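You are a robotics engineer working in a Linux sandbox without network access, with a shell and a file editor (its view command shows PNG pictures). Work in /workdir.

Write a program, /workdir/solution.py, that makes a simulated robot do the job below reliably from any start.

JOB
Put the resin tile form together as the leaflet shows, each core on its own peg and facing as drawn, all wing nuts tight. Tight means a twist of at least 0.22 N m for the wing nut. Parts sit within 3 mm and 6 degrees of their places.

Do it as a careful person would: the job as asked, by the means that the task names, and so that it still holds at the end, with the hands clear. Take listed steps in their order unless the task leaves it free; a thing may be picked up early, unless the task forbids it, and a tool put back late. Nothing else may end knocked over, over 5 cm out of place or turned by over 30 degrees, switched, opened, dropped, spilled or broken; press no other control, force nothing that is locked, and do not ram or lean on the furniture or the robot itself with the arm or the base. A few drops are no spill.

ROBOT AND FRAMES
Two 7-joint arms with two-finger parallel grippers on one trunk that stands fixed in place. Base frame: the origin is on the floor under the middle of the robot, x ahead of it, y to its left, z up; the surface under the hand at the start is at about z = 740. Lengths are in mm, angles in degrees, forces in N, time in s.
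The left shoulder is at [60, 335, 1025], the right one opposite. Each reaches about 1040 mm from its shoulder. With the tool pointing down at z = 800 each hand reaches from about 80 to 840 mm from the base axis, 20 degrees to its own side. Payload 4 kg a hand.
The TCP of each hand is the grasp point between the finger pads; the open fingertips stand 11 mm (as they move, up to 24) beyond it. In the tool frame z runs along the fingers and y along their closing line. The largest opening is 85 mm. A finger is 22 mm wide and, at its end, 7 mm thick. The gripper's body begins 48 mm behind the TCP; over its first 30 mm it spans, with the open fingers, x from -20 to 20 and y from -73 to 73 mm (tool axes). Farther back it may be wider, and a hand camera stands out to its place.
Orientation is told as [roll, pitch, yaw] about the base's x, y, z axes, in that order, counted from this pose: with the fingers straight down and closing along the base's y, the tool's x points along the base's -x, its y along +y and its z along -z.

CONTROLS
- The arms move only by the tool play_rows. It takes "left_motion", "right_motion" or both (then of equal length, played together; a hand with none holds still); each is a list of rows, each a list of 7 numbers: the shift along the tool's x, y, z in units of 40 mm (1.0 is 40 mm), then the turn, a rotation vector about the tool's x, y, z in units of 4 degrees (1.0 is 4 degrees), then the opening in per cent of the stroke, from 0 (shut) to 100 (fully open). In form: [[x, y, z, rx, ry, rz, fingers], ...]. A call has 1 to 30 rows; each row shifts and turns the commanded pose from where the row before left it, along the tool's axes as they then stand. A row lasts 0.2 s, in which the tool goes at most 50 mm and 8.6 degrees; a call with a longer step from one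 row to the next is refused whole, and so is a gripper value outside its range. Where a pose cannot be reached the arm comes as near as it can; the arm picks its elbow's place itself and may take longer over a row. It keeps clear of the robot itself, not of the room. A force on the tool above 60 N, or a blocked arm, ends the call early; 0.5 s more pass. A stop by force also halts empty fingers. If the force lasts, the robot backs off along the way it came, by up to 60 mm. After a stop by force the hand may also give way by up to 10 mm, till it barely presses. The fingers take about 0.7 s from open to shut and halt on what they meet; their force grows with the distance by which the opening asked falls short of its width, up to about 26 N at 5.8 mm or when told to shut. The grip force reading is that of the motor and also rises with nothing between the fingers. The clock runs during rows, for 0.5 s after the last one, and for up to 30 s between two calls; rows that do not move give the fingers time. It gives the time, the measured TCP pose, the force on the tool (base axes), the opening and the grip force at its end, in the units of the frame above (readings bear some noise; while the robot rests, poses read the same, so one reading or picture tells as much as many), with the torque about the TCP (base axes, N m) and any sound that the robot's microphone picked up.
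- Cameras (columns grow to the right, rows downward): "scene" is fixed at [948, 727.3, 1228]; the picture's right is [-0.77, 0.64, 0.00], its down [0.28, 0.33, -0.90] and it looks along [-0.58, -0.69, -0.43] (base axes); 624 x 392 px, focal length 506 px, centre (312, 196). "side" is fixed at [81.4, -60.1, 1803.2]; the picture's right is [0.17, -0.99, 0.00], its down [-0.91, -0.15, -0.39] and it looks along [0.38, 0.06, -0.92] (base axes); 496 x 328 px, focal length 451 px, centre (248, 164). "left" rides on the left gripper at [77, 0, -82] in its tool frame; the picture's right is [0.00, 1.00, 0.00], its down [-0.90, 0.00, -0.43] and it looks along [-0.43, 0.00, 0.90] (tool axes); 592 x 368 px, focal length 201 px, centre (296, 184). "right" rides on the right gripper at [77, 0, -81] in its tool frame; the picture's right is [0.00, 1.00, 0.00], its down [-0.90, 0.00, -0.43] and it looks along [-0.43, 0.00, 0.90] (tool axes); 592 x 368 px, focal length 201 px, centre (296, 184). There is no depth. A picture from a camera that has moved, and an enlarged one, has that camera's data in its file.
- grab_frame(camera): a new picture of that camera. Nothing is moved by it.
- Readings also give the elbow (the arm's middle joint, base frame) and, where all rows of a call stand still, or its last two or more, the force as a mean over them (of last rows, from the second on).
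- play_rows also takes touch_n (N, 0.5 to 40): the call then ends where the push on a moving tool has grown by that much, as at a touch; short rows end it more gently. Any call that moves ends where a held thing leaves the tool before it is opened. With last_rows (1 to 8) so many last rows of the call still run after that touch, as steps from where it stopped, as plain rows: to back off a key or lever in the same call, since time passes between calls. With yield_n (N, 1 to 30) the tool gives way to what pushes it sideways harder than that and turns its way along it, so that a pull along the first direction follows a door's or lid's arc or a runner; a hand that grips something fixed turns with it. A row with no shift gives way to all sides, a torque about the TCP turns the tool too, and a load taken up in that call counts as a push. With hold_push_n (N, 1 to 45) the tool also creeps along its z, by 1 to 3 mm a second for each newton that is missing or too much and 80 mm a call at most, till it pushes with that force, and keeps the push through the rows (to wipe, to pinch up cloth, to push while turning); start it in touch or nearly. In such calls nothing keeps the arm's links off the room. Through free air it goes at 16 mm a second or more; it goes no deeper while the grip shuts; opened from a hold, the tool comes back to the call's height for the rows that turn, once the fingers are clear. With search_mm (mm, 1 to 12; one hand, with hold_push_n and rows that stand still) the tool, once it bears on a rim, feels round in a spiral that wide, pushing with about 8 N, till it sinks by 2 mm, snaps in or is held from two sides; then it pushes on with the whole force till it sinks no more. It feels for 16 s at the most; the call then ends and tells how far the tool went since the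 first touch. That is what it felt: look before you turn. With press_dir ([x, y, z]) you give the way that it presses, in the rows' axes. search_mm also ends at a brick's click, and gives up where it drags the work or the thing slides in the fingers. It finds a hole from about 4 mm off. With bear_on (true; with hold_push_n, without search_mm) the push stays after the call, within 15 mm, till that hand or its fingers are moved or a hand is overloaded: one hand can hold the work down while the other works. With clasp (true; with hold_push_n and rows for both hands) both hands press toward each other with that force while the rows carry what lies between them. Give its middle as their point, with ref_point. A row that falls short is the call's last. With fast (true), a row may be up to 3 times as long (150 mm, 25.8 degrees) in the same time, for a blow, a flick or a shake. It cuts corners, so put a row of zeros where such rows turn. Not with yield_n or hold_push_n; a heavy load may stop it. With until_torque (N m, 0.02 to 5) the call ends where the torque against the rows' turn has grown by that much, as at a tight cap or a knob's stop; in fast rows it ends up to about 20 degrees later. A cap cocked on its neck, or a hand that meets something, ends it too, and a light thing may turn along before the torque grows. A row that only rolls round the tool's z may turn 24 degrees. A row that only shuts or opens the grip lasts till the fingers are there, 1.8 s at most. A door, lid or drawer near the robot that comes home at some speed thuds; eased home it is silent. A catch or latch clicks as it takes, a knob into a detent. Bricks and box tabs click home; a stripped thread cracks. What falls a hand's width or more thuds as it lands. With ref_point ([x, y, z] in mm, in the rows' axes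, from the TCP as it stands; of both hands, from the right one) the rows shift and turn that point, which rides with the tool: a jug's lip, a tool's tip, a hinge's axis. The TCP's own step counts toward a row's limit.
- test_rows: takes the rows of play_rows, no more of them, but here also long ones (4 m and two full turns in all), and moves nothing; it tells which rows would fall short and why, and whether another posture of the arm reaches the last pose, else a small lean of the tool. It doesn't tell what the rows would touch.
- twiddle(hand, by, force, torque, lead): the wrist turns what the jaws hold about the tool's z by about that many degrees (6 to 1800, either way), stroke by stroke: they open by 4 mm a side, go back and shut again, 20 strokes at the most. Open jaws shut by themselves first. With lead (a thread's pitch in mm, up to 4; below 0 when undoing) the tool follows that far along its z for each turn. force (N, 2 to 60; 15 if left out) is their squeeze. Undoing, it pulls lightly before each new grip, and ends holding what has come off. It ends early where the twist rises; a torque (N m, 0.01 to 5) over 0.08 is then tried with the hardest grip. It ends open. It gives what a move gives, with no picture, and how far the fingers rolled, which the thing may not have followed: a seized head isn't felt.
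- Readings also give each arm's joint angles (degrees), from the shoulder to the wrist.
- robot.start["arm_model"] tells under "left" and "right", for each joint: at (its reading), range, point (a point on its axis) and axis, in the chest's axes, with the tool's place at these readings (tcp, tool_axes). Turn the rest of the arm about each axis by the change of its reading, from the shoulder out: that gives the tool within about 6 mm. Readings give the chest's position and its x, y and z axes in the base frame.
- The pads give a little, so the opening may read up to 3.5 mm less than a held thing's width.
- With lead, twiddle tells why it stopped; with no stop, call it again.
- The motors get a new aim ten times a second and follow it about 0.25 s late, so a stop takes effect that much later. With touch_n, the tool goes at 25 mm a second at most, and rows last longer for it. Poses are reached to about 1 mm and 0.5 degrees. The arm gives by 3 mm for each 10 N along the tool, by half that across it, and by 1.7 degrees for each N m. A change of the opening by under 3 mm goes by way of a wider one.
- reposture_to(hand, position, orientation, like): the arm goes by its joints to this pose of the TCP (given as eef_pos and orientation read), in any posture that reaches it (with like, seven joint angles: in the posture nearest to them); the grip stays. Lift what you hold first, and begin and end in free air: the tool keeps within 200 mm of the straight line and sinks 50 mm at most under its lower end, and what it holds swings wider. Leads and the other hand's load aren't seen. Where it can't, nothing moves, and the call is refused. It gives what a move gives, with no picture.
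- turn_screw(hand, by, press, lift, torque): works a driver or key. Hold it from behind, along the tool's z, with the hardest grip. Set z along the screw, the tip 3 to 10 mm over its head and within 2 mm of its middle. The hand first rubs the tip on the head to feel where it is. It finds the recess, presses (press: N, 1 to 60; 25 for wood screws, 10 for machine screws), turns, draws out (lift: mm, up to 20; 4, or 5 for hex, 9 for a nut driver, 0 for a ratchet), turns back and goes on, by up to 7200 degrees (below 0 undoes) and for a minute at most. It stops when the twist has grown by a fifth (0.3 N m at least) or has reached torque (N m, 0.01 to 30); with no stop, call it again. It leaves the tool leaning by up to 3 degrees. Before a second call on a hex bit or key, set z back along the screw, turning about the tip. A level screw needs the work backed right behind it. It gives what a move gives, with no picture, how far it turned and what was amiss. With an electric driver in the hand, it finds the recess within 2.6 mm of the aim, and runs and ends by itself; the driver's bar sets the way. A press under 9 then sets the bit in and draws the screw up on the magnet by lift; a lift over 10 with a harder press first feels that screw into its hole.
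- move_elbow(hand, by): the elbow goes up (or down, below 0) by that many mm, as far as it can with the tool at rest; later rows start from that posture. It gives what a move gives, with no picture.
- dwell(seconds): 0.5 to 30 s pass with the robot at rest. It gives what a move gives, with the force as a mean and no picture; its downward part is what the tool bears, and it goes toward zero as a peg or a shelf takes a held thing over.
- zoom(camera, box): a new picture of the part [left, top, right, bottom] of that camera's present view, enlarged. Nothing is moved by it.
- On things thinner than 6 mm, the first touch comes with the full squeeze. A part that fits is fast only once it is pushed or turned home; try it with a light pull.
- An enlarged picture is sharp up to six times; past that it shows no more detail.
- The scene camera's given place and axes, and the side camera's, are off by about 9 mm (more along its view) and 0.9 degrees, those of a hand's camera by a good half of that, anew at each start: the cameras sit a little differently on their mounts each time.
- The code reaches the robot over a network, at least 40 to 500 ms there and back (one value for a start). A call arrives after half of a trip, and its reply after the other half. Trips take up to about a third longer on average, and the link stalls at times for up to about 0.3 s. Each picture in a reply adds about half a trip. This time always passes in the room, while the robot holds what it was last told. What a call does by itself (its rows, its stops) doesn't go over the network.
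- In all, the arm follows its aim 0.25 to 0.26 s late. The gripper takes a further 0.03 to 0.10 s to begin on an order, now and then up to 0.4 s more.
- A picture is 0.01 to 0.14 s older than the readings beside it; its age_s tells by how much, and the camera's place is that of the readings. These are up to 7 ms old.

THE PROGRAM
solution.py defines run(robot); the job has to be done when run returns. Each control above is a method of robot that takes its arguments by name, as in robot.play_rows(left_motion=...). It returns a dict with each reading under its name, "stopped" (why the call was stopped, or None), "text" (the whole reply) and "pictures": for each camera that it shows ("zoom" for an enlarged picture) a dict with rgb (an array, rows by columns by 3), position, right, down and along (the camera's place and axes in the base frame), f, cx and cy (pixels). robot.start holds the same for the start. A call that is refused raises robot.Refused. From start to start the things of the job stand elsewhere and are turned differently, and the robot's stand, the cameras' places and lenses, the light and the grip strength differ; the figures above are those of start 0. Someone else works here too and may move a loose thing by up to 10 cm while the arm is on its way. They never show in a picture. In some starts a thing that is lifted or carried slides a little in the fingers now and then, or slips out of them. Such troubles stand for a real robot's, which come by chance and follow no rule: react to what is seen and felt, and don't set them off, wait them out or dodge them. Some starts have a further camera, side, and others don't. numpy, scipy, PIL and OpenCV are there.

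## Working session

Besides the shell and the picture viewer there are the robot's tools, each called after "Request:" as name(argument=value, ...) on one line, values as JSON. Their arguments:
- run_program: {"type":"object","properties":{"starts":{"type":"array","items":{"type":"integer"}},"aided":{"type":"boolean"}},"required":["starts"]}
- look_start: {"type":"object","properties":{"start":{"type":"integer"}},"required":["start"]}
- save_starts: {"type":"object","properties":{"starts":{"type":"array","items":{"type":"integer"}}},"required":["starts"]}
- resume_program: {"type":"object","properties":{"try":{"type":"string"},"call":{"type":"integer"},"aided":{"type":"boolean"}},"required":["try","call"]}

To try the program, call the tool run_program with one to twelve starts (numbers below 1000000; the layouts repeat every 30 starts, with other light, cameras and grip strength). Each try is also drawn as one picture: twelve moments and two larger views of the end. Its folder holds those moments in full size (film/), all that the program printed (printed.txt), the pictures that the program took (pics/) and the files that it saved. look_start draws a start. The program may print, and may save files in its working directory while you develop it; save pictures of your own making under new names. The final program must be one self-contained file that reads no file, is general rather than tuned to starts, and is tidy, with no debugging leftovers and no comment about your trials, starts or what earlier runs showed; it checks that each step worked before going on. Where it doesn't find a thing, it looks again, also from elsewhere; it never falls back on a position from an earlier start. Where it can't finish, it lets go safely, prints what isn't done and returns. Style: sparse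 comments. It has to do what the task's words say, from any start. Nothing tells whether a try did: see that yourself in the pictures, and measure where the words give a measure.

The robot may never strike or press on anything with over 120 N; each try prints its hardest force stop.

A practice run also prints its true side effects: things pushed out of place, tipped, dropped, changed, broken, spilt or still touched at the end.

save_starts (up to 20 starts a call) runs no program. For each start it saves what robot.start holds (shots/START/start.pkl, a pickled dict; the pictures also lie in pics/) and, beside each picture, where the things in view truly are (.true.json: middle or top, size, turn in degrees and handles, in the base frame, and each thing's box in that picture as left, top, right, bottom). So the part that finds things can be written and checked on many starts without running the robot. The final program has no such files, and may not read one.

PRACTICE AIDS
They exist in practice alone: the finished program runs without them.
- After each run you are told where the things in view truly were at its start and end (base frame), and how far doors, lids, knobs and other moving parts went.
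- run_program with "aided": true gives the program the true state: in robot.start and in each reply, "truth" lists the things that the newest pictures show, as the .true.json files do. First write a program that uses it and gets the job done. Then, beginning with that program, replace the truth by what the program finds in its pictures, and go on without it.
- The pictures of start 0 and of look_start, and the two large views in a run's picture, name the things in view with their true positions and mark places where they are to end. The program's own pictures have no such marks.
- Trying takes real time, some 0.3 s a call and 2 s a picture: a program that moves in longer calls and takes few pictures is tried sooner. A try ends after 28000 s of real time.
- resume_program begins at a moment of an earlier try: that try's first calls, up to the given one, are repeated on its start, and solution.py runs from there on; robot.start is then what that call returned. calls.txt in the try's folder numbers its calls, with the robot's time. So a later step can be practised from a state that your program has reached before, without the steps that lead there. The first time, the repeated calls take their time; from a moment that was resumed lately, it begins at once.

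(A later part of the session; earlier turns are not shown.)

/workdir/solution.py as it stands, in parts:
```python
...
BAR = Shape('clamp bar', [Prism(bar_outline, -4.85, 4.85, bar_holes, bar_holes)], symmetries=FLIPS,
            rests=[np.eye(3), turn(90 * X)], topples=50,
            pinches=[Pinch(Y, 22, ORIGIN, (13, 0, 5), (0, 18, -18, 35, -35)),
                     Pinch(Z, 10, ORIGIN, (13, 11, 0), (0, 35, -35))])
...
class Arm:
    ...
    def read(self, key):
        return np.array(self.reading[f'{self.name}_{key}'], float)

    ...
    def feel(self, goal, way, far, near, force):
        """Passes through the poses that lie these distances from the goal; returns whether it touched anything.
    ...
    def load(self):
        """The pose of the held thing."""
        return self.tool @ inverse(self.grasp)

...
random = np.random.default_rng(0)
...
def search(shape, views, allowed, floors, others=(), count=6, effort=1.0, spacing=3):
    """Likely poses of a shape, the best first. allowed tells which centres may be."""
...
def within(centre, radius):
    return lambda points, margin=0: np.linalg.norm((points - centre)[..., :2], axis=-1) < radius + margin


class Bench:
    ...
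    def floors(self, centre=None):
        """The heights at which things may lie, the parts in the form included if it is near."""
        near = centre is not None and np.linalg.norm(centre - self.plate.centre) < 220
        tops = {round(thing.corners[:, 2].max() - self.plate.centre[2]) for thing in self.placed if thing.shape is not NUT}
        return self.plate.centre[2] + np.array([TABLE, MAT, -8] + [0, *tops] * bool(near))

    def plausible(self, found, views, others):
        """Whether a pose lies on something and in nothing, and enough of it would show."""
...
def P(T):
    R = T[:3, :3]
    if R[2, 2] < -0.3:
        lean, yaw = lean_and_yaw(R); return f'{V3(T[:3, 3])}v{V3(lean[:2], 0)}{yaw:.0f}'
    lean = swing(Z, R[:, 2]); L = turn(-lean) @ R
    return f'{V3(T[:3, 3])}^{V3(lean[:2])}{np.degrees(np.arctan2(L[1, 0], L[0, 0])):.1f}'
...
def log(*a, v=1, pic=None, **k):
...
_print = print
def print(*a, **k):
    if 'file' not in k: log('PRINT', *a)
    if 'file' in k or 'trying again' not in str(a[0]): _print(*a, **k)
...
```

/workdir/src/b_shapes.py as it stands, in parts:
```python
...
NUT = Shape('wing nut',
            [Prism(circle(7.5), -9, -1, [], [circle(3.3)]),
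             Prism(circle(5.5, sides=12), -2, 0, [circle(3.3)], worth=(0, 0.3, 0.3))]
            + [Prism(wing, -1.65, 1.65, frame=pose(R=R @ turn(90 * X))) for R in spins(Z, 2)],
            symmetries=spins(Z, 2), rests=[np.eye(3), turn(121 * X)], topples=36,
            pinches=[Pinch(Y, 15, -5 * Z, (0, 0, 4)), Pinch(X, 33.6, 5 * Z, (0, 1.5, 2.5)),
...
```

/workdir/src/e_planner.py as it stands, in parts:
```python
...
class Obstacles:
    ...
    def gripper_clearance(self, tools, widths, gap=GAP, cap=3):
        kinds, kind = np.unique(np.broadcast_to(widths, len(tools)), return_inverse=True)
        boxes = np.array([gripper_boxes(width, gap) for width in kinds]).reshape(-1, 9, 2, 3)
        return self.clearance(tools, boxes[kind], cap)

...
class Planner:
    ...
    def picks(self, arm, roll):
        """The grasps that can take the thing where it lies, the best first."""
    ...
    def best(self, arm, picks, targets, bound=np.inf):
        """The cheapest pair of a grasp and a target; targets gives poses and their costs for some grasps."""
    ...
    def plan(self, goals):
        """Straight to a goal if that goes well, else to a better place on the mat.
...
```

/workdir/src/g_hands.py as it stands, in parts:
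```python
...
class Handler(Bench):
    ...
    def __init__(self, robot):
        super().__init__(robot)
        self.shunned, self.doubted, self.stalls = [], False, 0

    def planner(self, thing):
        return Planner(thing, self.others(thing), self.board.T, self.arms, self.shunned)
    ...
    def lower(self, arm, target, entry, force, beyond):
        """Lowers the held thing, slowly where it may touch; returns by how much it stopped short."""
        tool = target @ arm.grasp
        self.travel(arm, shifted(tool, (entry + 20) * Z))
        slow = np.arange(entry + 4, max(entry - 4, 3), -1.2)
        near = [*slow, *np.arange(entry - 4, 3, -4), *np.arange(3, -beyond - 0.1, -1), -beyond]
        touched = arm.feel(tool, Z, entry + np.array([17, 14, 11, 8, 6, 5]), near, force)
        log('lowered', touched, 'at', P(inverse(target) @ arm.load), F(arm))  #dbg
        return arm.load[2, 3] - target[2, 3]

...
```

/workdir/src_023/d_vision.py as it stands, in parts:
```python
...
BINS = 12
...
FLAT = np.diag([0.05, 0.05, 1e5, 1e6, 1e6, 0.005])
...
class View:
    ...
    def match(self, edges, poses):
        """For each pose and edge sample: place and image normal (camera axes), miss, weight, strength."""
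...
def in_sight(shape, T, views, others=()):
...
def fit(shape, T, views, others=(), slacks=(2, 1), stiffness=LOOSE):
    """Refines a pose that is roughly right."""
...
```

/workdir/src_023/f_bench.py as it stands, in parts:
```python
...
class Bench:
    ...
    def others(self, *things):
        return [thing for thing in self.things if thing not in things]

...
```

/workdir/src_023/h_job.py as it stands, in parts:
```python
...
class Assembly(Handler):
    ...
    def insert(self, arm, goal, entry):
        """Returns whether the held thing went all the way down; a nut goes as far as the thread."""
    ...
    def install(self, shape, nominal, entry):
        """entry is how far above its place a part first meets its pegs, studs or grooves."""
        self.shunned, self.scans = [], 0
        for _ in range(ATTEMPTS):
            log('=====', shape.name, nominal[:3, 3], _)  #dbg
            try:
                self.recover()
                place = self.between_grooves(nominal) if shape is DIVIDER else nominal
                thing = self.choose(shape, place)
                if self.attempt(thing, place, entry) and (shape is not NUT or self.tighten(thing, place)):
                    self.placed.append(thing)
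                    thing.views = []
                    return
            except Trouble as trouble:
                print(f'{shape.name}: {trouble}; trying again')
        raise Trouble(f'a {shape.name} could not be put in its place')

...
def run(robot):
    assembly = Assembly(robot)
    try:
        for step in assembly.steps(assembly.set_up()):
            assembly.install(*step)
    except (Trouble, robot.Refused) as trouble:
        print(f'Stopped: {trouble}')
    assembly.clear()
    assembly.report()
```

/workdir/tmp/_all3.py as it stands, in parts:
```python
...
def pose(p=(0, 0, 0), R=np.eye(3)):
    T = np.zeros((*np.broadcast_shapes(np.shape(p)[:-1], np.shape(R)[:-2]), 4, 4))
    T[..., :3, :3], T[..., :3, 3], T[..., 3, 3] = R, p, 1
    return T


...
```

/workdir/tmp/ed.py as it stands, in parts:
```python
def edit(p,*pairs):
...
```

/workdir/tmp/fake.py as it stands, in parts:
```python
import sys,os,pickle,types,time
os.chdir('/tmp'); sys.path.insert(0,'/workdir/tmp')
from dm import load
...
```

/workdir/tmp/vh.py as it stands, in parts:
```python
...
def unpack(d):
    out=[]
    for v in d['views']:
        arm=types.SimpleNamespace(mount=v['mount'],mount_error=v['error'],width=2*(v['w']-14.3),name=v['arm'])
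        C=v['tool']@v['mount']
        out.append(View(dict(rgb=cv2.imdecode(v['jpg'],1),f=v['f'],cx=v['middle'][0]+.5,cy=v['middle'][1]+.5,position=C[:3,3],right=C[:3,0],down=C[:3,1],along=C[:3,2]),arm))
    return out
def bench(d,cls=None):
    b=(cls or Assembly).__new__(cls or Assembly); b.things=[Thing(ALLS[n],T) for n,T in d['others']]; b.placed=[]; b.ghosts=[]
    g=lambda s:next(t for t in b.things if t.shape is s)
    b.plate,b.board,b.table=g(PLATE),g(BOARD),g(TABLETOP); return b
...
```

```bash
cd /workdir; for s in 28 118 58 4 10 29; do echo "--- $s"; grep -E "=====|drag|foothold|FREED|TROUBLE|located|Traceback" runs/024_start$s/log.txt | cut -c1-140 | head -22; done
```

```text
--- 28
154 ===== free clamp bar 0
195 located clamp bar [620.4 382.1 751.0]^[-44.4 0.4]179.4 0.78 moved (0.77 1.63) true[0.6 -1.1 0.0]y89t46 #4
195 drag [595.3 352.2 779.1]v[0 -0]50 [38.57 45.96 0.00] True 5.50
218 foothold [-1.3 -0.6 0.1]^[-0.1 0.0]-0.0 F[-0.1 -0.4 -0.1]T[-0.02 0.01 0.01]
223 dragged [635.7 398.9 773.7]v[0 -0]50 F[-1.0 -0.6 4.6]T[-0.02 0.00 0.02]
225 ===== free clamp bar 1
240 NOT located clamp bar 14 0.24 #5
251 located clamp bar [626.4 394.9 745.0]^[0.0 -0.0]177.3 0.82 moved (46.87 44.47) true[0.6 -1.9 -0.0]y87t0 #6
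265 located clamp bar [626.3 394.1 744.3]^[0.6 -0.1]177.3 0.90 moved (1.13 0.65) true[0.7 -1.1 0.7]y87t0 #7
275 located clamp bar [626.2 393.9 744.2]^[0.6 -0.1]177.3 0.90 moved (0.20 0.08) true[0.8 -0.9 0.8]y87t0 #8
275 drag [626.2 393.9 773.3]v[0 -0]70 [20.52 56.38 0.00] False 10.39
291 foothold [-0.4 1.5 -0.5]^[0.0 0.0]-0.2 F[-0.5 0.2 0.5]T[0.02 0.01 0.00]
296 dragged [647.0 449.3 773.9]v[-0 -0]70 F[-0.1 -2.8 6.2]T[-0.04 0.03 0.03]
298 ===== free clamp bar 2
308 located clamp bar [648.4 448.2 744.2]^[0.1 -0.0]177.4 0.97 moved (2.63 0.51) true[0.6 -1.2 0.8]y87t0 #9
308 FREED 3.37 2
--- 118
167 ===== free clamp bar 0
217 located clamp bar [619.9 382.6 751.1]v[-47 0]179 0.77 moved (1.15 3.75) true[1.1 -1.6 -0.1]y89t46 #4
217 drag [619.9 356.6 779.2]v[0 -0]90 [0.00 60.00 0.00] True 5.16
245 foothold [0.0 -0.3 0.2]^[-0.2 0.3]-0.1 F[-1.0 1.1 1.1]T[0.02 -0.02 0.01]
250 dragged [621.1 417.2 773.9]v[-0 0]90 F[0.5 -0.9 2.7]T[0.02 -0.02 -0.02]
252 ===== free clamp bar 1
261 located clamp bar [622.2 413.4 750.4]v[-71 0]179 0.53 moved (29.37 23.84) true[-1.2 -6.4 -5.4]y90t0 #5
274 located clamp bar [620.1 408.2 744.2]v[0 0]180 0.94 moved (8.28 71.12) true[0.9 -1.2 0.8]y90t0 #6
274 FREED 3.42 1
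--- 58
137 ===== free clamp bar 0
182 located clamp bar [619.9 380.5 752.2]^[-45.9 0.6]179.8 0.84 moved (0.66 3.72) true[1.1 0.5 -1.2]y89t46 #4
182 drag [636.9 351.0 779.2]v[0 -0]120 [-15.00 25.98 0.00] True 5.35
204 foothold [0.5 0.0 0.2]^[-0.1 -0.1]-0.2 F[-0.4 0.2 0.7]T[-0.01 0.03 0.01]
207 dragged [623.4 374.5 778.9]v[-0 -0]120 F[1.9 -2.4 3.2]T[-0.10 0.01 0.01]
209 ===== free clamp bar 1
217 located clamp bar [619.3 384.7 745.2]^[-0.0 0.0]179.0 0.85 moved (26.96 45.96) true[0.7 1.3 -0.2]y89t0 #5
227 located clamp bar [619.3 384.9 745.2]^[-0.0 0.0]179.0 0.84 moved (0.15 0.02) true[0.7 1.1 -0.2]y89t0 #6
227 drag [619.3 384.9 774.2]v[0 -0]-140 [-38.57 45.96 0.00] False 10.68
246 foothold [0.2 1.2 0.4]^[0.0 0.0]-0.1 F[-0.6 -0.1 0.3]T[-0.02 0.02 -0.01]
251 dragged [583.5 429.2 773.9]v[-0 -0]-140 F[2.0 -1.0 6.2]T[-0.02 0.01 0.02]
253 ===== free clamp bar 2
260 located clamp bar [582.6 430.2 745.2]^[0.0 0.0]179.5 0.76 moved (1.98 0.48) true[0.4 0.8 -0.2]y89t0 #7
260 FREED 3.24 2
--- 4
136 ===== free clamp bar 0
176 located clamp bar [666.9 335.6 745.3]^[0.0 0.0]95.0 0.83 moved (0.47 4.52) true[1.1 -0.6 -0.3]y5t0 #4
176 drag [666.9 335.6 774.3]v[0 -0]70 [56.38 -20.52 0.00] False 9.85
201 foothold [0.3 0.3 0.4]^[-0.2 0.2]-0.1 F[0.2 0.6 0.3]T[0.01 0.04 0.02]
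205 dragged [722.8 314.4 773.9]v[-0 0]70 F[-1.6 1.2 5.9]T[0.01 0.06 -0.04]
207 ===== free clamp bar 1
215 located clamp bar [721.8 315.3 745.3]^[0.0 0.0]92.4 0.91 moved (1.42 2.58) true[1.2 -0.3 -0.3]y2t0 #5
215 FREED 3.24 1
--- 10
153 ===== forced wing nut
192 located wing nut [389.2 -409.8 749.7]^[0.0 -0.0]64.8 0.83 moved (0.72 1.49) true[-50.2 131.8 14.3]y-163t0 #4
192 drag [418.8 -399.7 766.5]v[11 11]-150 [-51.96 -30.00 0.00] True 6.06
208 foothold [-0.2 -0.0 1.7]^[0.2 -0.2]0.0 F[-0.4 0.7 0.8]T[0.02 -0.03 0.00]
212 dragged [364.8 -429.5 764.8]v[10 10]-150 F[0.2 -0.1 0.5]T[0.06 -0.03 -0.01]
223 located wing nut [344.4 -433.6 749.7]^[0.0 -0.0]83.7 0.79 moved (9.50 18.92) true[-5.4 155.6 14.3]y-163t0 #5
223 ===== forced liner
235 located liner [491.3 366.2 766.4]^[0.0 -0.0]-180.0 0.99 moved (0.27 0.24) true[0.7 -1.2 -0.4]y0t0 #6
235 drag [517.8 412.1 787.7]v[0 -0]-120 [-15.00 -25.98 0.00] True 4.12
251 foothold [0.7 0.2 4.1]^[0.0 0.0]-0.0 F[-0.1 0.4 -0.5]T[0.00 0.02 0.01]
254 dragged [504.1 388.0 778.9]v[0 -0]-120 F[0.8 4.3 4.3]T[0.06 0.01 -0.01]
263 located liner [485.6 349.2 766.4]^[0.0 -0.0]176.8 0.99 moved (12.94 3.28) true[0.4 -1.2 -0.4]y-3t0 #7
275 located liner [485.6 349.2 766.4]^[0.0 -0.0]176.8 0.97 moved (0.03 0.02) true[0.4 -1.2 -0.4]y-3t0 #8
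275 ===== forced blue core
291 located blue core [693.6 -249.1 754.5]^[0.6 90.0]-90.4 0.92 moved (0.33 0.70) true[0.4 -0.9 -0.5]y179t90 #9
291 drag [659.8 -268.6 779.7]v[0 -0]120 [25.98 15.00 0.00] True 3.67
304 foothold [1.3 0.4 0.7]^[0.1 0.2]-0.0 F[-0.2 -0.3 0.4]T[-0.05 0.03 -0.02]
306 dragged [686.0 -254.8 765.3]v[-0 -0]120 F[-0.1 0.1 0.0]T[0.00 -0.02 0.00]
315 located blue core [715.8 -234.0 754.5]^[-15.7 88.6]-80.0 0.92 moved (3.78 10.40) true[0.2 -1.0 -0.5]y10t90 #10
--- 29
150 ===== free clamp bar 0
192 located clamp bar [764.1 418.6 754.0]v[1 22]108 0.82 moved (0.87 1.12) true[-0.1 -1.6 1.0]y-160t24 #4
192 FREED 12.11 0
192 ===== forced wing nut
209 located wing nut [604.3 -222.8 762.7]^[0.1 -0.7]-44.3 0.74 moved (1.09 1.27) true[-0.3 -1.2 1.3]y-44t0 #5
209 drag [632.3 -222.8 779.4]v[0 -0]180 [-60.00 0.00 0.00] True 4.27
226 foothold [-0.3 0.1 0.6]^[-0.1 -0.1]0.1 F[-0.3 -0.2 0.7]T[0.01 0.01 -0.01]
231 dragged [571.7 -222.5 778.8]v[-0 -0]180 F[2.1 -0.6 3.0]T[-0.03 -0.03 0.01]
239 located wing nut [552.0 -223.7 765.6]^[-0.0 0.2]-54.1 0.78 moved (8.23 9.88) true[-1.0 -0.3 -1.6]y-54t0 #6
239 ===== forced liner
254 located liner [592.2 416.2 766.2]^[0.0 -0.0]180.0 0.99 moved (0.32 0.23) true[-0.2 -1.2 -0.2]y0t0 #7
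254 drag [618.7 370.3 787.4]v[0 -0]120 [-15.00 25.98 0.00] True 4.98
265 foothold [0.1 -0.5 3.5]^[-0.1 -0.1]-0.3 F[-0.1 0.3 0.0]T[-0.05 0.00 0.02]
268 dragged [604.4 395.5 779.1]v[-0 -0]120 F[0.9 -2.1 3.1]T[-0.02 0.02 0.02]
276 located liner [585.0 436.3 765.8]^[-11.1 0.0]-174.8 0.88 moved (9.78 12.31) true[0.0 -0.3 0.2]y5t11 #8
276 ===== forced blue core
287 located blue core [551.8 -368.9 760.3]^[-0.0 -0.0]124.8 0.94 moved (0.84 0.69) true[-0.8 -1.1 -0.3]y-55t0 #9
287 drag [562.0 -340.7 764.4]v[0 -0]-110 [-4.10 -11.28 0.00] True 4.63
296 foothold [-0.1 0.3 0.7]^[-0.3 0.0]-0.2 F[0.9 0.2 0.4]T[0.02 0.01 -0.04]
298 dragged [559.0 -351.4 763.9]v[-0 -0]-110 F[0.7 2.9 4.4]T[0.06 0.03 -0.03]
306 located blue core [548.3 -376.5 761.5]^[-0.1 0.1]124.2 0.81 moved (4.00 0.66) true[-0.3 -0.5 -1.5]y-56t0 #10
```

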